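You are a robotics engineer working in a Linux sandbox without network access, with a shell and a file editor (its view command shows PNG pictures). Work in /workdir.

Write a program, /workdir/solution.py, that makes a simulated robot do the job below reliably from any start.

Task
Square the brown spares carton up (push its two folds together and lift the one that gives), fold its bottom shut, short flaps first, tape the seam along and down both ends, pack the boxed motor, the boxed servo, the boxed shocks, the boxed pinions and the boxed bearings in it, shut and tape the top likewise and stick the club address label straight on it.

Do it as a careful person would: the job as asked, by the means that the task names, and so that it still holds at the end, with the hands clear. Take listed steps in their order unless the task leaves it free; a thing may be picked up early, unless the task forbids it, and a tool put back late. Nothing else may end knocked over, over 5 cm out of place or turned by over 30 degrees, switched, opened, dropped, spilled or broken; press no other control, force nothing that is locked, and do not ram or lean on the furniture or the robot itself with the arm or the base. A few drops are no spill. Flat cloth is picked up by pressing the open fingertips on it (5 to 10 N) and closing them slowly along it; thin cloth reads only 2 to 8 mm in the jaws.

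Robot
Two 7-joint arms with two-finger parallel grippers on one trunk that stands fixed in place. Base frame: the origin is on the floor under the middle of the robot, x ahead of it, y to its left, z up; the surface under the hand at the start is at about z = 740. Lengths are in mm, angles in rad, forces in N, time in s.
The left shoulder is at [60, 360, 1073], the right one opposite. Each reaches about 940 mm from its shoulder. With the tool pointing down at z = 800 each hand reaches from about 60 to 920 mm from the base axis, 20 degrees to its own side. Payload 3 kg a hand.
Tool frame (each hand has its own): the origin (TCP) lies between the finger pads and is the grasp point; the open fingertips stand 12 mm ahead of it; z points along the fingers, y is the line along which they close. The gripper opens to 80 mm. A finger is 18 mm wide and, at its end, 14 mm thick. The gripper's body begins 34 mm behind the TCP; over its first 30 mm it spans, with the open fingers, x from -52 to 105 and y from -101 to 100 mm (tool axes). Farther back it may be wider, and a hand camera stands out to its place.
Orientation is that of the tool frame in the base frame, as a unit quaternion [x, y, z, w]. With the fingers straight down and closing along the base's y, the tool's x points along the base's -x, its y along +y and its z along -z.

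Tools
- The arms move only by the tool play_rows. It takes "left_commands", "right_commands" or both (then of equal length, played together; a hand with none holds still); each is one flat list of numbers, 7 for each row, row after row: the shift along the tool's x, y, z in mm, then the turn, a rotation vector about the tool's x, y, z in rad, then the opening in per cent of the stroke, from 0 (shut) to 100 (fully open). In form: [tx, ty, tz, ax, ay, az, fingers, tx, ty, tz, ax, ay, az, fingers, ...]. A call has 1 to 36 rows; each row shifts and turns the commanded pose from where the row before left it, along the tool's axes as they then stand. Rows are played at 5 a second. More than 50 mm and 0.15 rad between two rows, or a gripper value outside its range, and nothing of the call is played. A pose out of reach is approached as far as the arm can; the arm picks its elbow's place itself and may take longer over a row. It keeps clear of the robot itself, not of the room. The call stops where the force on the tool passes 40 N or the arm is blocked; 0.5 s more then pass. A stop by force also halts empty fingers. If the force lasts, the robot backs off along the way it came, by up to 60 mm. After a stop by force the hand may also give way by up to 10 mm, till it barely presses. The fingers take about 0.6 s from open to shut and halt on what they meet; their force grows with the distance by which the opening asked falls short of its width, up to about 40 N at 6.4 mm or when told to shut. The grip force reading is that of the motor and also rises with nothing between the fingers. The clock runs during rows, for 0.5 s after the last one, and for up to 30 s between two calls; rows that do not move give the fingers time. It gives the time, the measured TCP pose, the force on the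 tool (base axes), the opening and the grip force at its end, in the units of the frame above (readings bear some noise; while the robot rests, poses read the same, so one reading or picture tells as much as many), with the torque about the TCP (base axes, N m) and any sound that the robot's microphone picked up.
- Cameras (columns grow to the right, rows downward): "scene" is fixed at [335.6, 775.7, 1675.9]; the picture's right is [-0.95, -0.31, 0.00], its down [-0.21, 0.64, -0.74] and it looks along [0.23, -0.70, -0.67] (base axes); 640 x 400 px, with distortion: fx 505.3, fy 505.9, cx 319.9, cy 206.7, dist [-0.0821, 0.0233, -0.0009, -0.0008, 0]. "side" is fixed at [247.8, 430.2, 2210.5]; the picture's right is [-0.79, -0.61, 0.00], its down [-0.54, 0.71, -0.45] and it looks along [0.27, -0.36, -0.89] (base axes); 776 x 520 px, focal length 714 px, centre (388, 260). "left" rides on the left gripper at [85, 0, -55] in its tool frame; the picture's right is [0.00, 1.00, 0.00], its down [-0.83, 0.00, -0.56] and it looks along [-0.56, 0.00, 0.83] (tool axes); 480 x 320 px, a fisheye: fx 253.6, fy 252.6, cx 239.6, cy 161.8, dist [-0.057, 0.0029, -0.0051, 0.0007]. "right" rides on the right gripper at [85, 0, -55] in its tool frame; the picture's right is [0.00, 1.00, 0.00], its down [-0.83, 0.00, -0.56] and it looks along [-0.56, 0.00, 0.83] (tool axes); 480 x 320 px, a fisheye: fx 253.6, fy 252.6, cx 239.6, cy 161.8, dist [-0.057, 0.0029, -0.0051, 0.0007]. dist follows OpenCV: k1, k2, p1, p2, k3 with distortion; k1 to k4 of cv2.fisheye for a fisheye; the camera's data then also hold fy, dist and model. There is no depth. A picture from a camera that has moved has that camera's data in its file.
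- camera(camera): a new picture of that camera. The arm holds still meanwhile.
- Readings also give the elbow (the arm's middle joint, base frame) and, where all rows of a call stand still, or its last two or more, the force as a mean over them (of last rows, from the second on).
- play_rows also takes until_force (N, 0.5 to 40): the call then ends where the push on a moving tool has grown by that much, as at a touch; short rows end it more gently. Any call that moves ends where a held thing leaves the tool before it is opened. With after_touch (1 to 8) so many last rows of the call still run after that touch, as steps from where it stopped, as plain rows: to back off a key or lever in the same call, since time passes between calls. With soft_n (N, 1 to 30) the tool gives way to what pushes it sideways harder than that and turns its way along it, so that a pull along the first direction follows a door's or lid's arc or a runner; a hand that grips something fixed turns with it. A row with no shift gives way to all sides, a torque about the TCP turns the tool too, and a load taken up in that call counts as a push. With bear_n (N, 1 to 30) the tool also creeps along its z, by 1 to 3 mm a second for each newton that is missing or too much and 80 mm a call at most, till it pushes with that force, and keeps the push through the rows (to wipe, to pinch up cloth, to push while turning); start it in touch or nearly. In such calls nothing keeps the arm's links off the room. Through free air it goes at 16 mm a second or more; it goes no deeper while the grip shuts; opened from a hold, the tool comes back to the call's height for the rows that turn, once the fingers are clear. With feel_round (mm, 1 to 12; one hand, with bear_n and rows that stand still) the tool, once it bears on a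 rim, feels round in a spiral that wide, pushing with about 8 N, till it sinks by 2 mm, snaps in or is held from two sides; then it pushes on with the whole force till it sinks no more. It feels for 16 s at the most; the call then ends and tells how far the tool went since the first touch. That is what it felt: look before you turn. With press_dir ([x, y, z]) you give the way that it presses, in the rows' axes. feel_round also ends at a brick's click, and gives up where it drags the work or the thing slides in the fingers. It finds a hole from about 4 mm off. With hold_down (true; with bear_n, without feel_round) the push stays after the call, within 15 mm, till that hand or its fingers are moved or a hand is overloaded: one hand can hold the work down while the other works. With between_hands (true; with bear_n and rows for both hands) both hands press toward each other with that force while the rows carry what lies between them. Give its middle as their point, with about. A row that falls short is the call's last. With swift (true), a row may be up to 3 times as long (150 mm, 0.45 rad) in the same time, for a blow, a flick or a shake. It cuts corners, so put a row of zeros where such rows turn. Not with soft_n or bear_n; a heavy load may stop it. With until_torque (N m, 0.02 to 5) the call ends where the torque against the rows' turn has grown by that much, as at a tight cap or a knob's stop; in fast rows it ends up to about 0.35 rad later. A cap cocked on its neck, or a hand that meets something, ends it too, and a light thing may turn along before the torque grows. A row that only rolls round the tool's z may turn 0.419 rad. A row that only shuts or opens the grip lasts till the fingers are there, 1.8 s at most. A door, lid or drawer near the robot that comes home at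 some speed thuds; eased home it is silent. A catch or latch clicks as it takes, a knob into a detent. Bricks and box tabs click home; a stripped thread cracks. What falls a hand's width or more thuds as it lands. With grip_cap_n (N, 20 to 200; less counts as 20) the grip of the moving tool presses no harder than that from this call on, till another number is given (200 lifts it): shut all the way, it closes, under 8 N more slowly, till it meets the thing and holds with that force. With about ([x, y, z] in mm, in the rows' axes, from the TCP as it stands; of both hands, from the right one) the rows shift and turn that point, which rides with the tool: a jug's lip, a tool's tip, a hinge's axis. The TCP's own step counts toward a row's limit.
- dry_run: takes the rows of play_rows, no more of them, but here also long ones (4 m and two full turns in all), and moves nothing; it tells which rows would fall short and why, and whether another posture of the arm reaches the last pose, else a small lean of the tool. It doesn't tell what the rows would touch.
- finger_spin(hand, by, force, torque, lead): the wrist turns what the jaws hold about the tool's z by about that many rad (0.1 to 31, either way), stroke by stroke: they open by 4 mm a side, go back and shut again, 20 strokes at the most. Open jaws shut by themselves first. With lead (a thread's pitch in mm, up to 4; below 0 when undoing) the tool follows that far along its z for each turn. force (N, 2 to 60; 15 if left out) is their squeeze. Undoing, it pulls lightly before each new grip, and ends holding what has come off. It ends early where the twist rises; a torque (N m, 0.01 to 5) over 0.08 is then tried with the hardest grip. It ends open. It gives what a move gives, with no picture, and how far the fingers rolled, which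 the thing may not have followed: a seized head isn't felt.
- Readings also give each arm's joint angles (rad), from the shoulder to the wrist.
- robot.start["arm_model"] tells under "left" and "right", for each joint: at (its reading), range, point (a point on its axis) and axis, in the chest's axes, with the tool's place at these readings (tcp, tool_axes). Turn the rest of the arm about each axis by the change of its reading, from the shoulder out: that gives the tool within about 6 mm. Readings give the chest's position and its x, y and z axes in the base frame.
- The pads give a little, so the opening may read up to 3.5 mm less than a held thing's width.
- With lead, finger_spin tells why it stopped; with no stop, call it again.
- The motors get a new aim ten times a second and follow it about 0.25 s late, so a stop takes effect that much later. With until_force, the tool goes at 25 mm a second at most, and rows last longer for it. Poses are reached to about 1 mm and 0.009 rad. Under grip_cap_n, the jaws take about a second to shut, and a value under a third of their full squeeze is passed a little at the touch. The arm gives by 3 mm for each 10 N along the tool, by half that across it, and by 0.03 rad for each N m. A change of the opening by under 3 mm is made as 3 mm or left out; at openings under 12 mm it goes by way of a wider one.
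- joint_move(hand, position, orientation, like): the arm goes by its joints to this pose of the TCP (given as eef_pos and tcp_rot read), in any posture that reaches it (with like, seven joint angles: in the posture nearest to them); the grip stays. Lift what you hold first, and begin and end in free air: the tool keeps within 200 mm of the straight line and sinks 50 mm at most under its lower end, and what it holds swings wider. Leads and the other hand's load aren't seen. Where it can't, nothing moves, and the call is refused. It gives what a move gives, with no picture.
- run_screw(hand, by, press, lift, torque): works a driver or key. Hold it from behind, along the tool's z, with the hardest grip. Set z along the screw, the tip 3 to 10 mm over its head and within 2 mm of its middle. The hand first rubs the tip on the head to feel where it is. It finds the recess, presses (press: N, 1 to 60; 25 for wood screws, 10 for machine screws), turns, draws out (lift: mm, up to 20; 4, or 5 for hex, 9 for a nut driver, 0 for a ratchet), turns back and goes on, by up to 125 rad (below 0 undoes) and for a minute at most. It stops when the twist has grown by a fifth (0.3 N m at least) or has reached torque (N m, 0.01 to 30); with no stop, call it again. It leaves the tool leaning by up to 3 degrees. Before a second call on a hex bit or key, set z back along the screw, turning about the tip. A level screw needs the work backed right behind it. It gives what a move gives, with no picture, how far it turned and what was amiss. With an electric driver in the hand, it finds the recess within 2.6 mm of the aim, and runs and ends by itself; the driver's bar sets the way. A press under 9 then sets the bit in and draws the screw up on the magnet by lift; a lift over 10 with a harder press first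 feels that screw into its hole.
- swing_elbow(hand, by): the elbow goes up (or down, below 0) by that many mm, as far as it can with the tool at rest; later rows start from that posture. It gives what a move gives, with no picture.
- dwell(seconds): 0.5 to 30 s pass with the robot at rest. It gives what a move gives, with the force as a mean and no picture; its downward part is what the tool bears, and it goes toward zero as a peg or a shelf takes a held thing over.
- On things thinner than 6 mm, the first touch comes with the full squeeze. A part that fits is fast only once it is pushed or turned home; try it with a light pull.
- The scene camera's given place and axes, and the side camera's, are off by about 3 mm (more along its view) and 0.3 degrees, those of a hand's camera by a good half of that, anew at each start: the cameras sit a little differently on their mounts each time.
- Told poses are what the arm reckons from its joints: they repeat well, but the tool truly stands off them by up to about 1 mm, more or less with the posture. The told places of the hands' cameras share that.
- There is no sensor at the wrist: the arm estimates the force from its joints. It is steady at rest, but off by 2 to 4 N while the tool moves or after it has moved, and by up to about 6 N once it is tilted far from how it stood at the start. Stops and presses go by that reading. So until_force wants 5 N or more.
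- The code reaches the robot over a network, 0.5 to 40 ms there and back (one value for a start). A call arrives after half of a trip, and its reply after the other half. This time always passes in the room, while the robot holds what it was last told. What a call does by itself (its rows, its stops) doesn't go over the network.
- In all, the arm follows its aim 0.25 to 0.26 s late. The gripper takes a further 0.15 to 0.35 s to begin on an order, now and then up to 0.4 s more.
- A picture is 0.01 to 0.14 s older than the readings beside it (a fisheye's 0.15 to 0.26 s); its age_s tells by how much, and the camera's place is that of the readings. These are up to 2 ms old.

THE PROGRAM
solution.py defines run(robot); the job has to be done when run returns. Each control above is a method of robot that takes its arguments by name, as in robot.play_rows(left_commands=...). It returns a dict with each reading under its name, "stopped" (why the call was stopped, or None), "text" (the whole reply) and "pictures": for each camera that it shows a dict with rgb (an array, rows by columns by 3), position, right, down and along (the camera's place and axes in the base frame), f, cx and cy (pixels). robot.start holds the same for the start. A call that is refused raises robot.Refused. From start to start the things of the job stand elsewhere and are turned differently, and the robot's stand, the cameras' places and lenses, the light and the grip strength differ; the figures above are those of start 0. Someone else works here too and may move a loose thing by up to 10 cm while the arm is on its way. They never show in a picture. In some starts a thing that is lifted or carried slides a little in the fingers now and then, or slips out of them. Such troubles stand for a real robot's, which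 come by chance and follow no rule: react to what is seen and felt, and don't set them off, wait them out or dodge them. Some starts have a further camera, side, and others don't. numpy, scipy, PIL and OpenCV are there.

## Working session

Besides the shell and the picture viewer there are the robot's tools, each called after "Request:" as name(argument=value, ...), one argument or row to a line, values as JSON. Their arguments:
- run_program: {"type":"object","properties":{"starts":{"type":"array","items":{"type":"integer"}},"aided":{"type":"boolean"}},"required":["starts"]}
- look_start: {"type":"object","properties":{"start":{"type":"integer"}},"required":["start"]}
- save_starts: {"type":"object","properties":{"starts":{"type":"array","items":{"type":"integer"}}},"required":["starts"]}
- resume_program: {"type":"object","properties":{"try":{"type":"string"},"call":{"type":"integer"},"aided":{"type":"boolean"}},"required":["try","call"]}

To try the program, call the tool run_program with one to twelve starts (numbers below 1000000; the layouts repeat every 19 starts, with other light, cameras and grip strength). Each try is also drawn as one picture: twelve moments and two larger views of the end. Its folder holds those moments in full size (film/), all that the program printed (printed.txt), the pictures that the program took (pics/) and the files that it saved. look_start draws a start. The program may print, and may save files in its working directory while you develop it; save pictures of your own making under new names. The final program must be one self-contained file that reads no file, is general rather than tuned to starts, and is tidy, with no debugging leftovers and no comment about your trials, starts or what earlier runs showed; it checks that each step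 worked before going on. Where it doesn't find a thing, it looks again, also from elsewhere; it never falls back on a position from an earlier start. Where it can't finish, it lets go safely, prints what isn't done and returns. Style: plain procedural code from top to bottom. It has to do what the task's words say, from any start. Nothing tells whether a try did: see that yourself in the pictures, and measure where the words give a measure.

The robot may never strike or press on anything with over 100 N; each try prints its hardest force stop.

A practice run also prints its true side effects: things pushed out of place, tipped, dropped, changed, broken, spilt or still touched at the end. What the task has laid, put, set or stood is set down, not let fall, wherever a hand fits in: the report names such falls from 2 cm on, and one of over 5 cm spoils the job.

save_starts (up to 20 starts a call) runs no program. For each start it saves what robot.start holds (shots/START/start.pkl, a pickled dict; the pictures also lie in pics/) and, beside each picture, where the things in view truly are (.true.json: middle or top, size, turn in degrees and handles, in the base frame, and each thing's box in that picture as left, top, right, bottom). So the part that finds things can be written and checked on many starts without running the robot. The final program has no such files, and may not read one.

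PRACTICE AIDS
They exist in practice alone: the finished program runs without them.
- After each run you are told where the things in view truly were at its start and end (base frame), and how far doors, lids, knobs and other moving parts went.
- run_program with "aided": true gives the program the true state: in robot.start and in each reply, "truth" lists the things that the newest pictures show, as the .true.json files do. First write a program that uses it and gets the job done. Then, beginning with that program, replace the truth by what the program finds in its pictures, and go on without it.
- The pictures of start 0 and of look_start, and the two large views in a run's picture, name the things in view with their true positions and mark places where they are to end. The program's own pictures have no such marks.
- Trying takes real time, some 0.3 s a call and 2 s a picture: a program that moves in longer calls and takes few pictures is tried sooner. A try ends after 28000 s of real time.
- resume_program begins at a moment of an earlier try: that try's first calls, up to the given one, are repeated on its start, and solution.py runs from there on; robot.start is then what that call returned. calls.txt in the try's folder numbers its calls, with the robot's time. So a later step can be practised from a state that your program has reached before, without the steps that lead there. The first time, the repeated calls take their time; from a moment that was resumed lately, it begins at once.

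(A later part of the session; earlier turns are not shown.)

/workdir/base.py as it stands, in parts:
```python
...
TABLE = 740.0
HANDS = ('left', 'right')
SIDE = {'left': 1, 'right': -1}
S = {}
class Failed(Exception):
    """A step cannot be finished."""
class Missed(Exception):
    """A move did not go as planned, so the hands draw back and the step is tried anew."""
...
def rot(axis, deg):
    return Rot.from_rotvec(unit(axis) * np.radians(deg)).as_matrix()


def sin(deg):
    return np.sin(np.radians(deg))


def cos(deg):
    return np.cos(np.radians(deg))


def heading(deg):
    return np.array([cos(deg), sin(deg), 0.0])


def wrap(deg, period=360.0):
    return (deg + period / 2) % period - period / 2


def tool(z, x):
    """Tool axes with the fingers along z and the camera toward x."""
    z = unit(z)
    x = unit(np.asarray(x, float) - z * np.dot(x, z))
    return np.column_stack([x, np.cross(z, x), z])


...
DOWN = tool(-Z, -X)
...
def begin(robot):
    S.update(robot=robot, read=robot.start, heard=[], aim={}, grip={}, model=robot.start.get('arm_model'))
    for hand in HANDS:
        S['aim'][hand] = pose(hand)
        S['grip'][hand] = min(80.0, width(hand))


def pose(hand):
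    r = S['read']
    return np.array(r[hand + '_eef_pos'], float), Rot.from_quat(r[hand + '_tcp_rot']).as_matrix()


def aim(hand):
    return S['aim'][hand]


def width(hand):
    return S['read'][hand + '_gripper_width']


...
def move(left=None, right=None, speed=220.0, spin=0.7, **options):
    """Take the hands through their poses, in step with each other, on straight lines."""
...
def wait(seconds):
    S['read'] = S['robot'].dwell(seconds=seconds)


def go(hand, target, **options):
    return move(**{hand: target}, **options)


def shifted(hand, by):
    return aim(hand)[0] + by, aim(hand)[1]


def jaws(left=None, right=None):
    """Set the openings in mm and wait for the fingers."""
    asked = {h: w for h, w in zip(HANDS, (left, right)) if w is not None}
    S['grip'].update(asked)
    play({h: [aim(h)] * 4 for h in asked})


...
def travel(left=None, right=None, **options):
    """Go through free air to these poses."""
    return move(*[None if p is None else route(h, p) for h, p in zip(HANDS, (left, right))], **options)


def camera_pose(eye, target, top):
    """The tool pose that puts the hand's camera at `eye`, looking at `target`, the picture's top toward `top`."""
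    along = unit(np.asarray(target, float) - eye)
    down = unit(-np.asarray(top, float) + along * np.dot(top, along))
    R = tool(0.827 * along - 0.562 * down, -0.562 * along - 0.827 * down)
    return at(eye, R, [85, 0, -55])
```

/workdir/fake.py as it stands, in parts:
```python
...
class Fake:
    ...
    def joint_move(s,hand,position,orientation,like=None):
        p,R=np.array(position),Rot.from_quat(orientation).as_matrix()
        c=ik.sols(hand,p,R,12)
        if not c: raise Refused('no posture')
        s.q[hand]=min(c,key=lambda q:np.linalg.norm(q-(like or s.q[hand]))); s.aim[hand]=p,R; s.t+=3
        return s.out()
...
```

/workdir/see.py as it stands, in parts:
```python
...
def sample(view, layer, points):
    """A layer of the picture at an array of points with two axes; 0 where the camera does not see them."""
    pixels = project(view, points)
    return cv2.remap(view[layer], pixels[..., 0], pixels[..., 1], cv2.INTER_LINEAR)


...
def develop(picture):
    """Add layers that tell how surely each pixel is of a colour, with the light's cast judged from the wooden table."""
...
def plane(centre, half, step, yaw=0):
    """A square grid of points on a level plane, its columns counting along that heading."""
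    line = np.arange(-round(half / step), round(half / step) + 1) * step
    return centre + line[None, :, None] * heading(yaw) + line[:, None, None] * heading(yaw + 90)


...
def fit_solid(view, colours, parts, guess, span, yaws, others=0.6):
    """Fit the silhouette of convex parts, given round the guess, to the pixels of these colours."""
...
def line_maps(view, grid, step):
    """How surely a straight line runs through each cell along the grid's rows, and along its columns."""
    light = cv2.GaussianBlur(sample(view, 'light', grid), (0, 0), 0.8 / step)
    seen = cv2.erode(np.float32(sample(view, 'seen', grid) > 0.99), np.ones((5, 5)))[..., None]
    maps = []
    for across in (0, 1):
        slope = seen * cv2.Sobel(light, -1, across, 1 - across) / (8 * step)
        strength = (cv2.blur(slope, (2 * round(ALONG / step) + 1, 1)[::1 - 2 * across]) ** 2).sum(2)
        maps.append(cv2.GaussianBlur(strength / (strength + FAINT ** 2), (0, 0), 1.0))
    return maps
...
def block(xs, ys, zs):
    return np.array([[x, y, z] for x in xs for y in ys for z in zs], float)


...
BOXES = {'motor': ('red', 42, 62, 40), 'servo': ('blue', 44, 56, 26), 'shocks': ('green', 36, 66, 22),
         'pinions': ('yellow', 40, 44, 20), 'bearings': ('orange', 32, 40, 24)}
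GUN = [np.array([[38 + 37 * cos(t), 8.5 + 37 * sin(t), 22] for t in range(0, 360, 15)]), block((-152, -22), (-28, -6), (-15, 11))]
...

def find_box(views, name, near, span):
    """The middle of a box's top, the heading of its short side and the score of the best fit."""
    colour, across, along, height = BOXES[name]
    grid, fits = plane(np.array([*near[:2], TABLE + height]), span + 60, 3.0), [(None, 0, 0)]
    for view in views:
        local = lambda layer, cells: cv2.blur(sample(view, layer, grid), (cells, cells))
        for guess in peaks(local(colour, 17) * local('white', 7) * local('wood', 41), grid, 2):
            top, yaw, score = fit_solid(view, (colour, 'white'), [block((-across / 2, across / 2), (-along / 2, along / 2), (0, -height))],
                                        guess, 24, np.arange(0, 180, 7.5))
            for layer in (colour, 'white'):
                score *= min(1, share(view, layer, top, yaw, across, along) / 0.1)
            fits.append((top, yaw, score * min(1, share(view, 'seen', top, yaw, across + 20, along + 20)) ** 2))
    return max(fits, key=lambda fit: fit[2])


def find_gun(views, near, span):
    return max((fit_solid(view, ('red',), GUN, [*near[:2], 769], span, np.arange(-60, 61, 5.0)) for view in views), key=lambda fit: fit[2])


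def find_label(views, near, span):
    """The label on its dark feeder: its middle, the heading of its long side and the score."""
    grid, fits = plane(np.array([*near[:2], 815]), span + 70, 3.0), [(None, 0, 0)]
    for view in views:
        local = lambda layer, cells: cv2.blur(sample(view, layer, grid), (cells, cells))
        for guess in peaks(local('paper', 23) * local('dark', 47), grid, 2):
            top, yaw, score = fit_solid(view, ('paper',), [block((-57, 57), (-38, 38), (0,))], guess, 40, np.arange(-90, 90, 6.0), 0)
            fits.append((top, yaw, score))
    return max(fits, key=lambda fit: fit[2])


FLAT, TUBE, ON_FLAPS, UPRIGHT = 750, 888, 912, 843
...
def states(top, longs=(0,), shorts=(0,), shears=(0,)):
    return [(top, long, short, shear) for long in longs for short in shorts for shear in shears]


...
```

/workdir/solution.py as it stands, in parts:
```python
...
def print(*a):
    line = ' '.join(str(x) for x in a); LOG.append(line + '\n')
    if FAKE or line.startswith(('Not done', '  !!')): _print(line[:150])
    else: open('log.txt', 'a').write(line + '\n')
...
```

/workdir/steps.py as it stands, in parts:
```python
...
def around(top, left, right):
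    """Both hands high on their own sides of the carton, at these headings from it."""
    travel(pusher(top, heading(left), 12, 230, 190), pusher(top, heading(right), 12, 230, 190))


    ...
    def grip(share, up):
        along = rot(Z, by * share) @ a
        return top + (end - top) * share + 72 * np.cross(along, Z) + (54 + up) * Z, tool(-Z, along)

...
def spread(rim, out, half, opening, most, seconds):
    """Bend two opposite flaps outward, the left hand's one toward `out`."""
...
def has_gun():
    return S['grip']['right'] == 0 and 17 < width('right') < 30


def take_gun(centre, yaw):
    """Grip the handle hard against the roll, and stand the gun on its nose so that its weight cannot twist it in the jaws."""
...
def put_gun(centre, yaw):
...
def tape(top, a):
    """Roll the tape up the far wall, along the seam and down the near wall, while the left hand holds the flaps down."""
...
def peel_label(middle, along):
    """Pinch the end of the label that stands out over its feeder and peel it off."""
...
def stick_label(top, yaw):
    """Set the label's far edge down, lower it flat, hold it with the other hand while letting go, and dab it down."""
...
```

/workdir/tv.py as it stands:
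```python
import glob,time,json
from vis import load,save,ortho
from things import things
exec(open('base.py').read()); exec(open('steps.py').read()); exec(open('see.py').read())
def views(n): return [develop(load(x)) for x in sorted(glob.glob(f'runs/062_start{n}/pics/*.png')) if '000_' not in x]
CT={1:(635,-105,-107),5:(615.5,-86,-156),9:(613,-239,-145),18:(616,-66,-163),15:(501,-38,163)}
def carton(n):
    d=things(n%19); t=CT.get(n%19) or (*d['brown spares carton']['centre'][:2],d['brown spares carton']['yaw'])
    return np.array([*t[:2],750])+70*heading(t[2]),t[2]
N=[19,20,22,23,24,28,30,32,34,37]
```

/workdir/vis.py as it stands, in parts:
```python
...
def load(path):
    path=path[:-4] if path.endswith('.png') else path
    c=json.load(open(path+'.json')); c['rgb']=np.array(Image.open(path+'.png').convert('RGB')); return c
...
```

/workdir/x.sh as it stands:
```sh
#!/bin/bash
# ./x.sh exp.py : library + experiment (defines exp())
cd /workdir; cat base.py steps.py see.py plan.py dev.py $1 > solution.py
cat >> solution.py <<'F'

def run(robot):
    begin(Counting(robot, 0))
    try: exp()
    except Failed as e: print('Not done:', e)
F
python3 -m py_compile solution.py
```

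```bash
cd /workdir && cat > plan.py <<'E'


# Looking round, and recovering

def photos(*hands):
    wait(0.5)
    return [develop(S['robot'].camera(camera=hand)['pictures'][hand]) for hand in hands]


def lift_hands(height=1010):
    if min(aim(hand)[0][2] for hand in HANDS) < height:
        move(*[shifted(hand, max(0, height - aim(hand)[0][2]) * Z) for hand in HANDS])


def rest():
    """Both hands up, open and back on their own sides, with the elbows in an easy posture."""
    lift_hands()
    S['grip'].update(left=80, right=80)
    travel(*[(np.array([480, S['work'][1] + SIDE[hand] * 290, 1080]), tool(-Z, heading(SIDE[hand] * 135))) for hand in HANDS])
    for hand in HANDS:
        angles, (p, R) = S['read'][hand + '_joint angles'], aim(hand)
        if max(abs(angles[0]), abs(angles[2])) > 1.3:
            try:
                S['read'] = S['robot'].joint_move(hand=hand, position=p.tolist(), orientation=Rot.from_matrix(R).as_quat().tolist(),
                                                  like=[0, -0.2, 0, 2.3, 0, 0.9, -0.8])
                S['aim'][hand] = pose(hand)
            except S['robot'].Refused:
                continue


def draw_back():
    """Get the hands clear after a miss, and set down what they still hold."""
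    gun, box = has_gun(), S['held'] if S['held'] and holds(*S['held'][:2]) else None
    shut = [hand for hand in HANDS if S['grip'][hand] == 0]
    if shut and not gun and not box:
        jaws(**{hand: 50 for hand in shut})
    move(*[shifted(hand, 10 * Z - 20 * aim(hand)[1][:, 2]) for hand in HANDS], speed=60)
    lift_hands()
    if gun:
        move(left=shifted('left', 150 * Y))
        put_gun(*S['gun'])
    if box:
        put(box[0], *box[2])
    S['held'] = None
    rest()


def attempt(act, *arguments):
    """Tell whether something went through without a miss."""
    try:
        act(*arguments)
        return True
    except Missed:
        draw_back()
        return False


def survey(shift=0):
    """Four pictures that cover the table."""
    lift_hands(1080)
    S['grip'].update(left=80, right=80)
    S['views'] = []
    for shots in ((((600, 230, 1280), (600, 80, TABLE), Y), ((600, -380, 1280), (600, -230, TABLE), -Y)),
                  (((480, 330, 1280), (540, 330, TABLE), -X), ((640, -170, 1230), (640, -70, TABLE), -Y))):
        travel(*[camera_pose(np.add(eye, shift * (X + 0.6 * Z)), target, top) for eye, target, top in shots])
        S['views'] += photos(*HANDS)
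    return S['views']


def find_on_table(name, find, least, *arguments):
    """Find a thing in the pictures of the table, taking new ones from elsewhere where it does not show well."""
    for shift in (-70, -140, None):
        centre, yaw, score = find(S['views'], *arguments)
        if score > least:
            return centre, yaw
        if shift:
            survey(shift)
    raise Failed('the %s is not to be seen' % name)


def find_flat(views):
    fits = [fit_carton([view], states(FLAT), (600, -150), 250, np.arange(-180, 180, 4.0)) for view in views[1::2]]
    return max(fits, key=lambda fit: fit[2])[:3]


def find_carton(candidates, near=None, yaw=None):
    """Look at the carton with both hands' cameras, and keep its pose and which of these states it is in."""
    near, yaw = S['carton'] if near is None else (near, yaw)
    lift_hands()
    S['grip'].update(left=80, right=80)
    for higher, turn in ((0, 12), (50, 45), (-30, 90), (20, 90)):
        eye = np.array([min(near[0], 600), np.clip(near[1], -170, -40), max(1130, near[2] + 330) + higher])
        travel(*[camera_pose(eye + SIDE[hand] * 215 * Y, near - SIDE[hand] * 80 * Y, SIDE[hand] * Y) for hand in HANDS])
        S['close'] = photos(*HANDS)
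        top, turned, score, state = fit_carton(S['close'], candidates, near, 110, yaw + np.arange(-turn, turn + 1, 3.0))
        if score > 0.15:
            sure = np.linalg.norm((top - near)[:2]) < 45 and abs(turned - yaw) < turn
            near, yaw = top, turned
            if sure:
                S['carton'], S['state'] = (top, turned), state
                rest()
                return top, turned
    raise Failed('the carton does not look as it should')


# Carrying the boxes

def inside(points, centre, yaw, half):
    """Which points lie over a turned rectangle."""
    return (abs(((points - centre) @ rot(Z, yaw))[..., :2]) < half).all(-1)


def clashes(p, R, opening, name):
    """How many points of the hand would be in something: a thing of the job, or where no picture shows bare table behind."""
    fingers = block((-12, 12), [s * (opening / 2 + d) for s in (-1, 1) for d in (4, 17)], (13, -10))
    points = p + np.vstack([fingers, block((-27, 27), np.linspace(-106, 106, 11), (-30, -70)), block((68, 109), (-19, 19), (-42,))]) @ R.T
    solids = S['solids'] + [(top, yaw, np.array(BOXES[other][1:3]) / 2 + 2) for other, (top, yaw) in S['boxes'].items() if other != name]
    known = sum((inside(points, top, yaw, half) & (points[:, 2] < top[2])).sum() for top, yaw, half in solids)
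    return 3 * known + (np.max([sample(view, 'wood', points[None])[0] for view in S['views']], axis=0) < 0.5).sum()


def reaches(hand, p, R):
    wrist = (p - 200 * R[:, 2] - [60, SIDE[hand] * 360, 0])[:2]
    camera = np.degrees(np.arctan2(R[1, 0], R[0, 0]) - np.arctan2(wrist[1], wrist[0]))
    return 350 < np.linalg.norm(wrist) < 775 and abs(wrap(camera + SIDE[hand] * 45)) > 35


def grips(name, top, yaw, hands, turns):
    """Ways to take a box by its top edge, the freest first: cost, hand, pose and opening."""
    found = []
    for hand in hands:
        for turn in turns:
            opening = min(80, BOXES[name][1 if turn % 180 else 2] + 18)
            for tilt in (0, 14, -14, 28):
                p, R = top + 3 * Z, tool(-Z * cos(tilt) + heading(yaw + turn) * sin(tilt), heading(yaw + turn))
                if reaches(hand, p, R):
                    far = np.hypot(p[0] - 60, p[1] - SIDE[hand] * 360) / 2000
                    found.append((clashes(p, R, opening, name) + abs(tilt) / 20 + far, hand, (p, R), opening))
    return sorted(found, key=lambda grip: grip[0])


def holds(hand, name):
    return S['grip'][hand] == 0 and BOXES[name][1] - 6 < width(hand) < BOXES[name][2] + 6


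def pick(name, hands, turns):
    """Find a box from close by and lift it. Returns the hand, and the hand's axes in those of the box."""
    top, yaw = S['boxes'][name]
    ways = grips(name, top, yaw, hands, turns) or grips(name, top, yaw, HANDS, turns)
    if not ways:
        raise Failed('the boxed %s is out of reach' % name)
    _, hand, (p, R), opening = ways[0]
    S['grip'][hand] = 80
    travel(**{hand: (p - 235 * R[:, 2], R)})
    go(hand, (p - 165 * R[:, 2], R))
    seen, turned, score = find_box(photos(hand), name, top, 110)
    if score < 0.6:
        rest()
        survey()
        seen, turned = find_on_table('boxed ' + name, find_box, 0.5, name)
    S['boxes'][name] = seen, turned
    if score < 0.6 or np.linalg.norm(seen - top) > 15 or abs(wrap(turned - yaw, 90)) > 15:
        raise Missed('the box has moved')
    if abs(wrap(turned - yaw, 180)) > 45 and BOXES[name][2] - BOXES[name][1] > 5:
        raise Missed('the box lies the other way round')
    turned = yaw + wrap(turned - yaw, 90)
    p, R = seen + 3 * Z, rot(Z, turned - yaw) @ R
    S['grip'][hand] = opening
    go(hand, (p - 40 * R[:, 2], R), speed=150)
    if go(hand, (p, R), speed=25, until_force=12):
        raise Missed('something is under the fingers')
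    jaws(**{hand: 0})
    S['held'] = hand, name, (p, R)
    if not holds(hand, name):
        raise Missed('the box is not in the fingers')
    go(hand, shifted(hand, 20 * Z), speed=50)
    go(hand, (np.array([*p[:2], 985]), R), speed=150)
    return hand, rot(Z, -turned) @ R


def put(hand, p, R):
    """Lower the held box to this pose and let go."""
    travel(**{hand: (np.array([*p[:2], 985]), R)}, speed=170)
    go(hand, (p + 25 * Z, R), speed=120)
    if not holds(*S['held'][:2]):
        raise Missed('the box has slipped out')
    go(hand, (p, R), speed=25, until_force=8)
    S['held'] = None
    jaws(**{hand: min(80, max(20, width(hand)) + 9)})
    go(hand, (np.array([*p[:2], 985]), R), speed=150)


def in_the_way(points, margin):
    return np.any([inside(points, centre, yaw, np.add(half, margin)) for centre, yaw, half in S['zones']], axis=0)


def open_carton(centre, yaw):
    """The room that the carton takes with its flaps spread."""
    return [(centre * [1, 1, 0] + z * Z, yaw, half) for z, half in ((900, (165, 80)), (875, (110, 148)))]


def parking(name, hand, held):
    """The nearest bare spot out of the way where the box can be set down and later taken up again, and its yaw there."""
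    top = S['boxes'][name][0]
    grid = plane(np.array([550, S['work'][1] + 100, TABLE]), 550, 10.0)
    bare = np.max([sample(view, 'wood', grid) for view in S['views']], axis=0) > 0.5
    for other, (centre, yaw) in S['boxes'].items():
        spot = inside(grid, centre, yaw, np.array(BOXES[other][1:3]) / 2 + 8)
        bare = bare | spot if other == name else bare & ~spot
    room = 10 * cv2.distanceTransform(np.uint8(bare), cv2.DIST_L2, 5)
    spots = grid[(room > 48) & ~in_the_way(grid, 45) & (SIDE[hand] * (grid[..., 1] - S['work'][1]) > -100)] * [1, 1, 0] + top * Z
    ways = []
    for spot in spots[np.argsort(np.linalg.norm(spots - top, axis=1))][::3]:
        for yaw in range(0, 360, 45):
            R = rot(Z, yaw) @ held
            later = grips(name, spot, yaw, [hand], (0, 180)) if reaches(hand, spot, R) else []
            if later:
                ways.append((clashes(spot + 3 * Z, R, 80, name) + later[0][0], spot, yaw))
        ways.sort(key=lambda way: way[0])
        if ways and ways[0][0] < 0.65:
            break
    if not ways:
        raise Failed('there is no room to set the boxed %s aside' % name)
    return ways[0][1:]


def park(name):
    S['solids'] = S['fixtures']
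    hand, held = pick(name, ['left'], range(0, 360, 90))
    S['solids'] = S['fixtures'] + open_carton(S['work'], 0)
    spot, yaw = parking(name, hand, held)
    put(hand, spot + 3 * Z, rot(Z, yaw) @ held)
    S['boxes'][name] = spot, yaw
    S['parked'].append(name)
    if hand == 'right':
        rest()


def pack_box(name, across, level):
    top, yaw = S['carton']
    S['solids'] = S['fixtures'] + open_carton(top, yaw)
    hand, held = pick(name, HANDS, (0, 180))
    R = tool(-Z, heading(yaw + SIDE[hand] * 90)) @ tool(-Z, held[:, 0]).T @ held
    p = top + across * heading(yaw + 90)
    p[2] = max(809 + 22 * R[2, 0], level + BOXES[name][3] + 5)
    put(hand, p, R)


# The steps of the job

def lay_out():
    """Find everything, and choose the work place: to the left of the tape gun and in good reach of both hands."""
    survey()
    S['boxes'] = {name: find_on_table('boxed ' + name, find_box, 0.5, name) for name in BOXES}
    S['gun'] = gun, turn = find_on_table('tape gun', find_gun, 0.5)
    S['label'] = label, along = find_on_table('label', find_label, 0.5)
    S['carton'] = centre, yaw = find_on_table('carton', find_flat, 0.1)
    S['goal'] = goal = np.array([540, gun[1] + 255, FLAT])
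    S['work'] = work = np.array([558, np.clip(goal[1] + 70, -170, -70), 0])
    S['fixtures'] = [(label + 26 * heading(along) + 4 * Z, along, (64, 63)), (label + 4 * Z, along, (61, 42)), (gun + 26 * Z, turn, (158, 68))]
    S['zones'] = [(centre + (goal - centre) * share, yaw, (172, 123)) for share in np.linspace(0, 1, 6)]
    S['zones'] += [(goal, yaw + wrap(-90 - yaw) * share, (172, 123)) for share in np.linspace(0, 1, 10)]
    S['zones'] += [(goal + 70 * Y, 0, (115, 240)), (goal + 70 * Y, 0, (30, 290)), (work, 0, (110, 230)), (gun - 40 * X, turn, (160, 60))]
    rest()


def make_room():
    """Set aside the boxes that lie where the carton or the hands will be, or that could not be taken from beside the open carton."""
    for _ in range(20):
        S['solids'] = S['fixtures'] + open_carton(S['work'], 0)
        later = {name: grips(name, *place, HANDS, (0, 180)) for name, place in S['boxes'].items()}
        names = [name for name, (top, _) in S['boxes'].items()
                 if in_the_way(top, 36) or (name not in S['parked'] and not (later[name] and later[name][0][0] < 0.65))]
        if not names:
            return
        S['solids'] = S['fixtures']
        ways = {name: grips(name, *S['boxes'][name], ['left'], range(0, 360, 90)) for name in names}
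        attempt(park, min(names, key=lambda name: ways[name][0][0] if ways[name] else 2))
    raise Failed('the boxes could not be cleared from the work place')


def lay_across():
    """Slide the flat carton until its folds lie to the left and to the right of the work place."""
    goal = S['goal']
    for _ in range(7):
        centre, yaw = find_carton(states(FLAT))
        turn = np.clip(wrap(-90 - yaw), -60, 60)
        if abs(turn) < 4 and np.linalg.norm(goal - centre) < 12:
            return
        if attempt(slide_flat, centre, turn, goal):
            S['carton'] = goal, yaw + turn
    raise Failed('the flat carton does not slide into place')


def square():
    for _ in range(3):
        lay_across()
        centre, yaw = S['carton']
        if attempt(square_up, centre, heading(yaw)):
            S['carton'] = centre - 70 * heading(yaw) + (TUBE - FLAT) * Z, yaw
        find_carton(states(FLAT) + states(TUBE))
        if S['state'][0] == TUBE:
            return
    raise Failed('the carton does not stay square')


def stand_up():
    """Stand the tube on its top flaps, with the seam pointing ahead."""
    work = S['work']
    for _ in range(7):
        top, yaw = S['carton']
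        if S['state'][0] == TUBE:
            if attempt(roll_over, top - 74 * Z, -heading(yaw), 104, work + 861.5 * Z, (-30, 60), (25, 0), (30, 60, 50, 15)):
                S['carton'] = work + ON_FLAPS * Z, yaw
        elif abs(yaw) < 6 and np.linalg.norm((top - work)[:2]) < 35:
            return
        elif attempt(turn_carton, top, -heading(yaw), work + ON_FLAPS * Z):
            S['carton'] = work + ON_FLAPS * Z, 0
        find_carton(states(TUBE) + states(ON_FLAPS, shears=(-8, -4, 0, 4, 8)))
    raise Failed('the carton does not stand bottom up')


def open_wide():
    """Bend the flaps out of the hands' way: the long ones, and for packing the short ones too."""
    for _ in range(6):
        (top, yaw), (rim, long, short, shear) = S['carton'], S['state']
        if long > (-60 if rim == UPRIGHT else -25):
            attempt(spread, top, heading(yaw + 90), 72, 80, *((125, 8) if rim == UPRIGHT else (95, 0.5)))
        elif rim == UPRIGHT and short > -30:
            around(top, 135, -45)
            attempt(spread, top - 4 * Z, -heading(yaw), 102, 60, 85, 8)
            lift_hands()
            around(top, 135, -45)
        else:
            return
        find_carton(states(rim, (-74, -46, 0), (-49, -22, 0)) if rim == UPRIGHT else states(rim, (-46, -32, 0), (0,), (-8, -4, 0, 4, 8)))
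    raise Failed('the flaps do not stay open')


def fold():
    """Fold the short flaps, and once they stay down, the long ones."""
    for _ in range(6):
        (top, yaw), (rim, long, short, shear) = S['carton'], S['state']
        if long > 20:
            return
        if short < 76:
            attempt(fold_short, top, heading(yaw))
            find_carton(states(rim, (-74, -46, -32), (88, 76, 64, 48, 0, -49)))
        else:
            attempt(fold_long, top, heading(yaw + 90), rim == UPRIGHT)
            find_carton(states(rim, (-74, -46, -20, 0, *range(24, 65, 4)), (88,)))
    raise Failed('the flaps do not stay folded')


def use_gun():
    centre, turn = S['gun']
    for offset in ([-40, -18, 230], [-90, 40, 300]):
        travel(right=(centre + offset, DOWN))
        seen, turned, score = find_gun(photos('right'), centre, 130)
        if score > 0.5:
            break
    else:
        raise Failed('the tape gun is not to be seen')
    take_gun(seen, turned)
    S['gun'] = seen, turned
    photos('right')
    tape(S['carton'][0], heading(S['carton'][1]))
    put_gun(*S['gun'])


def seal():
    for _ in range(4):
        whole = attempt(use_gun)
        find_carton(states(S['state'][0], (90, *range(24, 65, 4)), (88,)))
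        if whole and S['state'][1] == 90:
            return
    raise Failed('the tape does not hold')


def turn_over():
    work = S['work']
    for _ in range(3):
        top, yaw = S['carton']
        if attempt(roll_over, top - 67 * Z, heading(yaw + 90), 74, work + 809.5 * Z, (-180, 0), (-18, 0, 25), (35, 85, 85, 25)):
            S['carton'] = work + UPRIGHT * Z, yaw
        find_carton(states(ON_FLAPS, (90,)) + states(UPRIGHT))
        if S['state'][0] == UPRIGHT:
            return
    raise Failed('the carton does not stand top up')


def pack():
    """Two piles in the middle of the carton, clear of where the short flaps swing in."""
    for name, across, level in (('motor', -38, 744), ('servo', 16, 744), ('shocks', 16, 770), ('pinions', -38, 786), ('bearings', 16, 794)):
        for _ in range(8):
            done = attempt(pack_box, name, across, level)
            find_carton(states(UPRIGHT, (-74, -60), (-49, -35)))
            if done:
                del S['boxes'][name]
                break
        else:
            raise Failed('the boxed %s is not packed' % name)


def label():
    middle, yaw = S['label']
    travel(left=camera_pose(middle + [-130, 0, 200], middle + 26 * X, -X))
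    middle, yaw, score = find_label(photos('left'), middle, 100)
    peel_label(middle, heading(yaw))
    photos('left')
    stick_label(*S['carton'])
    find_carton(states(UPRIGHT, (90,)))


STEPS = [('find the things', lay_out), ('make room', make_room), ('square the carton up', square), ('stand it bottom up', stand_up),
         ('open the bottom flaps', open_wide), ('fold the bottom', fold), ('tape the bottom', seal), ('turn the carton over', turn_over),
         ('open the top flaps', open_wide), ('pack the boxes', pack), ('fold the top', fold), ('tape the top', seal), ('stick the label on', label)]


def run(robot):
    begin(robot)
    S.update(work=np.array([558, -100, 0]), held=None, parked=[])
    for k, (_, step) in enumerate(STEPS):
        try:
            step()
        except (Failed, Missed, robot.Refused) as trouble:
            print('Stopped: %s. Not done: %s.' % (trouble, ', '.join(name for name, _ in STEPS[k:])))
            for _ in range(3):
                try:
                    return draw_back()
                except (Missed, robot.Refused):
                    continue
            return
E
python3 - <<'E'
s=open('/workdir/see.py').read()
s=s.replace("def find_box(views, name, near, span):","def find_box(views, name, near=(600, 0), span=420):")
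s=s.replace("def find_gun(views, near, span):\n    return max((fit_solid(view, ('red',), GUN, [*near[:2], 769], span, np.arange(-60, 61, 5.0)) for view in views), key=lambda fit: fit[2])",
"def find_gun(views, near=(690, -420), span=200):\n    \"\"\"The tape gun by its red hub and handle: its middle, its heading and the score.\"\"\"\n    fits = [fit_solid(view, ('red',), GUN, [*near[:2], 769], span, np.arange(-60, 61, 5.0)) for view in views[::-2]]\n    return max(fits, key=lambda fit: fit[2])")
s=s.replace("def find_label(views, near, span):","def find_label(views, near=(850, 130), span=220):")
open('/workdir/see.py','w').write(s)
E
cat > dev.py <<'E'


import pickle, sys, os, json, time
RESUME = None
OVERRIDE = True
STOP = 99
def log(*a):
    with open('log.txt', 'a') as f: f.write(' '.join(str(x) for x in a) + '\n')
T = {}
def brief(r):
    out = []
    for t in r.get('truth', []):
        T[t['name']] = t; n = t['name']
        if n.startswith('brown spares carton'):
            n = n[20:]
            if 'now' in t: out.append(''.join(w[0] for w in n.replace('back', 'K').split()) + '=%d' % round(t['now']))
            elif not n: out.append('C%s y%d t%d' % ([int(x) for x in t['centre']], t['yaw'], t['tilt']))
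    return ' '.join(o for o in sorted(out) if not o.endswith('f=0') and not o.startswith(('Kw', 'lw'))).replace(', ', ',')
class Counting:
    def __init__(s, robot): s.r, s.n, s.start, s.Refused = robot, 0, robot.start, robot.Refused; brief(robot.start)
    def __getattr__(s, k):
        def f(**a):
            s.n += 1; r = getattr(s.r, k)(**a); b = brief(r)
            fr = sys._getframe(1)
            while fr.f_code.co_name in ('play', 'move', 'go', 'travel', 'both', 'jaws', 'wait', '<listcomp>', 'photos'): fr = fr.f_back
            if k == 'camera':
                pickle.dump(({a: b for a, b in r['pictures'][a['camera']].items()}, dict(T)), open('pic%04d_%s.pkl' % (s.n, a['camera']), 'wb'))
            else:
                odd = [l[:130] for l in r['text'].split('\n') if l and not l.startswith(('clock', 'left_', 'right_', 'chest', 'left joints', 'right joints', 'stops so far'))]
                if k == 'dwell': odd = [l for l in odd if l.startswith('heard')]
                I = lambda v: ','.join('%d' % round(x) for x in v)
                log(' %d %s:%d L%s w%.1f R%s w%.1f %s %s' % (s.n, fr.f_code.co_name, fr.f_lineno - fr.f_code.co_firstlineno, I(r['left_wrist_force']), r['left_gripper_width'],
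                    I(r['right_wrist_force']), r['right_gripper_width'], b, ('!! ' if any(not l.startswith('heard') for l in odd) else '') + '|'.join(odd)))
            return r
        return f
def true_carton():
    c = T.get('brown spares carton')
    if not c: return None
    p, yaw = np.array(c['centre'], float), c['yaw']
    w = T.get('brown spares carton right wall', {}).get('now', 90)
    if p[2] < 760: return p * [1, 1, 0] + 70 * cos(w) * heading(yaw) + (FLAT if w < 30 else TUBE) * Z, yaw
    return p * [1, 1, 0] + 72 * (1 if cos(yaw) + 0.5 * -sin(yaw) > 0 else -1) * heading(yaw + 90) + 70 * cos(w) * heading(yaw) + (ON_FLAPS if p[2] > 830 else UPRIGHT) * Z, yaw
_fit_carton, _find_box, _find_gun, _find_label, _attempt = fit_carton, find_box, find_gun, find_label, attempt
def fit_carton(views, candidates, near, span, yaws):
    t0 = time.time(); top, yaw, score, state = _fit_carton(views, candidates, near, span, yaws); t = true_carton()
    pickle.dump((candidates, near, span, yaws, t), open('fit%04d.pkl' % S['robot'].n, 'wb'))
    log('* carton', np.round(top), round(yaw, 1), round(score, 2), state, 'err', t and (np.round(top - t[0]), round(wrap(yaw - t[1], 180), 1)), '%.1fs' % (time.time() - t0))
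    if OVERRIDE and t and span < 200 and (np.linalg.norm(top - t[0]) > 12 or score <= 0.15 or abs(wrap(yaw - t[1], 180)) > 4):
        side = 'bottom' if t[0][2] == ON_FLAPS else 'top'
        now = lambda *ws: np.mean([T.get('brown spares carton %s %s flap' % (w, side), {'now': 0})['now'] for w in ws])
        state = min(candidates, key=lambda c: abs(c[0] - t[0][2]) * 9 + abs(c[1] - now('front', 'back')) + abs(c[2] - now('left', 'right')))
        log('* OVERRIDE', state)
        return t[0], np.mean(yaws) + wrap(t[1] - np.mean(yaws), 180), 0.5, state
    return top, yaw, score, state
def logged(f, name):
    def g(views, *a):
        r = f(views, *a); n = name or 'boxed ' + a[0]; t = T.get(n)
        log('*', n, None if r[0] is None else np.round(r[0][:2]), round(r[1]), round(r[2], 2), 'err', t and r[0] is not None and (np.round(r[0] - t['centre'])[:2], round(wrap(r[1] - t['yaw'], 90))))
        return r
    return g
find_box, find_gun, find_label = logged(_find_box, None), logged(_find_gun, 'red tape gun'), logged(_find_label, 'club address label')
def attempt(act, *arguments):
    def f(*a):
        try: act(*a)
        except Missed as e: log('* MISSED', act.__name__, str(e)[:100]); raise
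    return _attempt(f, *arguments)
def staged(k, name, step):
    def f():
        if RESUME and k < RESUME[1] or k >= STOP: return
        if RESUME and k == RESUME[1]:
            D = pickle.load(open('/workdir/runs/%s/state%d.pkl' % RESUME, 'rb')); S['robot'].n = D.pop('n')
            for key in ('views', 'close'):
                if key in D: D[key] = [develop(v) for v in D[key]]
            T.update(D.pop('T')); S.update(D)
        D = {a: b for a, b in S.items() if a not in ('robot', 'read')}; D['n'] = S['robot'].n; D['T'] = T
        for key in ('views', 'close'):
            if key in D: D[key] = [{a: b for a, b in v.items() if a == 'rgb' or np.ndim(b) < 2} for v in D[key]]
        pickle.dump(D, open('state%d.pkl' % k, 'wb')); log('== %d %s call %d  %s' % (k, name, S['robot'].n, time.strftime('%H:%M:%S')))
        try: step()
        except Exception as e: log('* FAILED', repr(e)[:150]); raise
    return f
STEPS = [(name, staged(k, name, step)) for k, (name, step) in enumerate(STEPS)]
_run = run
def run(robot): _run(Counting(robot))
E
cat > mk.sh <<'E'
#!/bin/bash
# ./mk.sh [run_folder stage] ; env EXTRA = python line appended
cd /workdir; cat base.py see.py steps.py plan.py dev.py > solution.py
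if [ -n "$1" ]; then echo "RESUME = ('$1', $2)" >> solution.py; grep "^== $2 " runs/$1/log.txt; fi
echo "$EXTRA" >> solution.py
python3 -m py_compile solution.py
E
sed -i 's/cat base.py steps.py see.py plan.py/cat base.py see.py steps.py plan.py/' x.sh
sed -i "s/exec(open('steps.py').read()); exec(open('see.py').read())/exec(open('see.py').read()); exec(open('steps.py').read()); exec(open('plan.py').read())/" tv.py
./mk.sh; python3 -m pyflakes solution.py 2>&1 | head; cat > t1.py <<'E'
from tv import *
for n in N:
    V=views(n)[:4]; t=time.time(); c,y,s=find_flat(V); tc,ty=carton(n); g=find_gun(V)
    print(n,np.round(c-tc),round(wrap(y-ty),1),round(s,2),round(time.time()-t,1),'gun',np.round(g[0][:2]),round(g[1]),round(g[2],2),[round(find_box(V,b)[2],2) for b in BOXES],round(find_label(V)[2],2))
E
python3 t1.py
```

```text
python3.13: No module named pyflakes
Traceback (most recent call last):
  File "/workdir/t1.py", line 3, in <module>
    V=views(n)[:4]; t=time.time(); c,y,s=find_flat(V); tc,ty=carton(n); g=find_gun(V)
                                         ~~~~~~~~~^^^
  File "<string>", line 82, in find_flat
  File "<string>", line 214, in fit_carton
  File "<string>", line 70, in search
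cv2.error: OpenCV(4.12.0) /io/opencv/modules/imgproc/src/templmatch.cpp:1168: error: (-215:Assertion failed) (depth == CV_8U || depth == CV_32F) && type == _templ.type() && _img.dims() <= 2 in function 'matchTemplate'
```

```bash
cd /workdir && sed -i 's|maps.append(cv2.GaussianBlur(strength / (strength + FAINT \*\* 2), (0, 0), 1.0))|maps.append(cv2.GaussianBlur(np.float32(strength / (strength + FAINT ** 2)), (0, 0), 1.0))|' see.py && python3 t1.py
```

```text
19 [ 4. -0.  0.] -0.7 0.31 5.8 gun [ 726. -398.] 11 0.71 [0.83, 0.86, 0.89, 0.74, 0.8] 0.96
20 [ 3. -3.  0.] -0.1 0.28 5.7 gun [ 677. -451.] 11 0.72 [0.86, np.float32(0.87), 0.89, 0.69, 0.77] 0.94
22 [ 1. -2.  0.] -0.9 0.27 5.3 gun [ 772. -338.] 10 0.7 [0.89, 0.85, 0.89, 0.67, 0.81] 0.96
23 [ 1. -2.  0.] 0.4 0.22 5.3 gun [ 677. -449.] 11 0.71 [np.float32(0.84), 0.85, 0.89, 0.74, 0.81] 0.95
24 [-3. -1.  0.] 0.0 0.23 5.1 gun [ 635. -355.] 14 0.7 [0.82, 0.84, 0.86, 0.72, 0.66] 0.79
28 [7. 2. 0.] -0.3 0.21 5.2 gun [ 653. -507.] 2 0.72 [0.87, 0.82, 0.88, 0.69, 0.73] 0.93
30 [-2. -3.  0.] 0.3 0.24 5.2 gun [ 675. -548.] 9 0.69 [0.86, 0.85, 0.89, 0.71, 0.72] 0.95
32 [ 0. -3.  0.] 0.2 0.27 5.2 gun [ 726. -310.] 7 0.75 [0.81, 0.75, 0.87, 0.72, 0.71] 0.95
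34 [-5. -4.  0.] -0.8 0.22 5.0 gun [ 646. -373.] 13 0.7 [0.86, 0.8, 0.88, 0.7, 0.78] 0.95
37 [-2. -1.  0.] -0.1 0.22 5.2 gun [ 714. -347.] 4 0.7 [0.87, 0.87, 0.87, 0.73, 0.75] 0.94
```

```bash
cd /workdir && ./mk.sh
```

```text
(no output)
```

Request:
run_program(
  starts=[8,24],
  aided=true,
)

```text
start 8: the program ran to its end; ended at 941 s after 493 calls; force stops 0; side effects: boxed servo was let fall 3 cm into its place; picture: runs/068_start8/film.png
truly, at the start (base frame, mm): brown spares carton middle [549.0, -82.0, 742.0], turned -92.0 degrees; boxed motor middle [483.0, 188.0, 760.0], turned 128.0 degrees; brown spares carton inside top [504.0, -81.0, 813.0], turned -92.0 degrees; boxed servo middle [605.0, 142.0, 753.0], turned -39.0 degrees; boxed shocks middle [710.0, 103.0, 751.0], turned 34.0 degrees; boxed pinions middle [419.0, 65.0, 750.0], turned -47.0 degrees; boxed bearings middle [762.0, -72.0, 752.0], turned -163.0 degrees; club address label middle [848.0, 153.0, 815.0], turned -89.0 degrees; brown spares carton back top flap middle [630.0, -225.0, 751.0], turned to 0.0 degrees (shut 90.0, open 0.0); brown spares carton right top flap middle [625.0, -255.0, 744.0], turned to -0.0 degrees (shut 90.0, open 0.0); brown spares carton back wall middle [544.0, -222.0, 751.0], turned to 178.0 degrees (shut 90.0, open 0.0); brown spares carton right wall middle [543.0, -253.0, 744.0], turned to 2.0 degrees (shut 90.0, open 0.0); red tape gun middle [674.0, -398.0, 769.0], turned 10.0 degrees; brown spares carton front top flap middle [635.0, -85.0, 742.0], turned to 0.0 degrees (shut 90.0, open 0.0); brown spares carton back bottom flap middle [458.0, -219.0, 751.0], turned to 0.0 degrees (shut 90.0, open 0.0); brown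 spares carton left top flap middle [632.0, -55.0, 748.0], turned to 0.0 degrees (shut 90.0, open 0.0)
truly, at the end (base frame, mm): brown spares carton middle [570.0, -128.0, 792.0], turned 178.0 degrees; boxed motor middle [570.0, -98.0, 765.0], turned 89.0 degrees; brown spares carton inside top [572.0, -56.0, 748.0], turned 178.0 degrees; boxed servo middle [572.0, -39.0, 756.0], turned -92.0 degrees; boxed shocks middle [571.0, -41.0, 780.0], turned -93.0 degrees; boxed pinions middle [570.0, -93.0, 795.0], turned -1.0 degrees; boxed bearings middle [574.0, -40.0, 803.0], turned 179.0 degrees; club address label middle [848.0, 153.0, 815.0], turned -89.0 degrees; brown spares carton left top flap middle [636.0, -59.0, 839.0], turned to 90.0 degrees (shut 90.0, open 0.0); brown spares carton left wall middle [672.0, -59.0, 792.0], turned to 88.6 degrees (shut 90.0, open 0.0); brown spares carton front top flap middle [571.0, -92.0, 843.0], turned to 90.3 degrees (shut 90.0, open 0.0); brown spares carton back top flap middle [570.0, -20.0, 843.0], turned to 90.3 degrees (shut 90.0, open 0.0); brown spares carton right top flap middle [504.0, -53.0, 839.0], turned to 90.0 degrees (shut 90.0, open 0.0); brown spares carton back wall middle [571.0, 16.0, 792.0], turned to 91.4 degrees (shut 90.0, open 0.0); brown spares carton left bottom flap middle [636.0, -59.0, 745.0], turned to 89.7 degrees (shut 90.0, open 0.0); carton leaflet middle [961.0, -172.0, 873.0], turned -87.0 degrees
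truly, parts that move: brown spares carton back top flap turns from 90 (shut) to 0 (open) degrees: 0 at the start, -120.6 to 90.3 on the way, 90.3 at the end; brown spares carton right top flap turns from 90 (shut) to 0 (open) degrees: -0 at the start, -83.2 to 141.1 on the way, 90 at the end; brown spares carton back wall turns from 90 (shut) to 0 (open) degrees: 178 at the start, 46.4 to 178 on the way, 91.4 at the end; brown spares carton right wall turns from 90 (shut) to 0 (open) degrees: 2 at the start, 2 to 133.6 on the way, 88.6 at the end; brown spares carton front top flap turns from 90 (shut) to 0 (open) degrees: 0 at the start, -122.4 to 90.4 on the way, 90.3 at the end; brown spares carton back bottom flap turns from 90 (shut) to 0 (open) degrees: 0 at the start, -93.2 to 90.3 on the way, 90 at the end; brown spares carton left top flap turns from 90 (shut) to 0 (open) degrees: 0 at the start, -86.7 to 148 on the way, 90 at the end; rear left buggy wheel turns from 0 (shut) to 360 (open) degrees: -0 at the start, -0 to -0 on the way, -0 at the end
Stopped: out of reach. Not done: stick the label on.

start 24: the program ran to its end; ended at 326 s after 201 calls; force stops 0; side effects: none; picture: runs/068_start24/film.png
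truly, at the start (base frame, mm): boxed motor middle [590.0, 177.0, 760.0], turned 47.0 degrees; brown spares carton inside top [597.0, -45.0, 813.0], turned -156.0 degrees; boxed servo middle [493.0, 47.0, 753.0], turned -78.0 degrees; boxed shocks middle [732.0, 63.0, 751.0], turned 36.0 degrees; boxed pinions middle [610.0, 102.0, 750.0], turned -93.0 degrees; boxed bearings middle [410.0, 19.0, 752.0], turned -55.0 degrees; club address label middle [817.0, 186.0, 815.0], turned -97.0 degrees; rear left buggy wheel middle [533.0, 415.0, 802.0], turned to -0.0 degrees (shut 0.0, open 360.0); long stick pack middle [578.0, 319.0, 752.0], turned 0.0 degrees; rear right buggy wheel middle [707.0, 415.0, 802.0], turned to -0.0 degrees (shut 0.0, open 360.0); blue battery strap middle [598.0, 255.0, 747.0], turned 0.0 degrees; silver buggy motor middle [712.0, 321.0, 758.0], turned 0.0 degrees; red tape gun middle [636.0, -353.0, 769.0], turned 14.0 degrees; red finned motor clamp middle [732.0, 257.0, 757.0], turned -90.0 degrees; buggy chassis middle [620.0, 554.0, 816.0], turned -90.0 degrees; brown spares carton back top flap middle [522.0, -221.0, 751.0], turned to 0.0 degrees (shut 90.0, open 0.0)
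truly, at the end (base frame, mm): boxed motor middle [449.0, 360.0, 760.0], turned 0.0 degrees; brown spares carton inside top [509.0, -21.0, 814.0], turned -101.0 degrees; boxed servo middle [378.0, 149.0, 753.0], turned -134.0 degrees; boxed shocks middle [459.0, 270.0, 751.0], turned 1.0 degrees; boxed pinions middle [299.0, 100.0, 750.0], turned 180.0 degrees; boxed bearings middle [364.0, 68.0, 752.0], turned 45.0 degrees; club address label middle [817.0, 186.0, 815.0], turned -97.0 degrees; rear left buggy wheel middle [533.0, 415.0, 802.0], turned to -0.0 degrees (shut 0.0, open 360.0); long stick pack middle [578.0, 319.0, 752.0], turned 0.0 degrees; yellow capped oil middle [586.0, -532.0, 791.0], turned -90.0 degrees; blue battery strap middle [598.0, 255.0, 747.0], turned 0.0 degrees; red tape gun middle [640.0, -357.0, 769.0], turned 11.0 degrees; brown spares carton right wall middle [522.0, -197.0, 744.0], turned to 2.0 degrees (shut 90.0, open 0.0); brown spares carton right bottom flap middle [441.0, -181.0, 744.0], turned to -0.0 degrees (shut 90.0, open 0.0); brown spares carton back wall middle [527.0, -167.0, 751.0], turned to 178.0 degrees (shut 90.0, open 0.0); brown spares carton right top flap middle [603.0, -212.0, 744.0], turned to 0.0 degrees (shut 90.0, open 0.0)
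truly, parts that move: rear left buggy wheel turns from 0 (shut) to 360 (open) degrees: -0 at the start, -0 to -0 on the way, -0 at the end; rear right buggy wheel turns from 0 (shut) to 360 (open) degrees: -0 at the start, -0 to -0 on the way, -0 at the end; brown spares carton back top flap turns from 90 (shut) to 0 (open) degrees: 0 at the start, 0 to 0.6 on the way, 0.4 at the end; brown spares carton right top flap turns from 90 (shut) to 0 (open) degrees: -0 at the start, -0.1 to -0 on the way, 0 at the end; brown spares carton front top flap turns from 90 (shut) to 0 (open) degrees: 0 at the start, 0 to 0.1 on the way, 0.1 at the end; brown spares carton left wall turns from 90 (shut) to 0 (open) degrees: 2 at the start, 2 to 2 on the way, 2 at the end; brown spares carton left top flap turns from 90 (shut) to 0 (open) degrees: 0 at the start, 0 to 0.4 on the way, 0.2 at the end; brown spares carton left bottom flap turns from 90 (shut) to 0 (open) degrees: 0 at the start, 0 to 0.4 on the way, 0.4 at the end
Stopped: the flat carton does not slide into place. Not done: square the carton up, stand it bottom up, open the bottom flaps, fold the bottom, tape the bottom, turn the carton over, open the top flaps, pack the boxes, fold the top, tape the top, stick the label on.
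```

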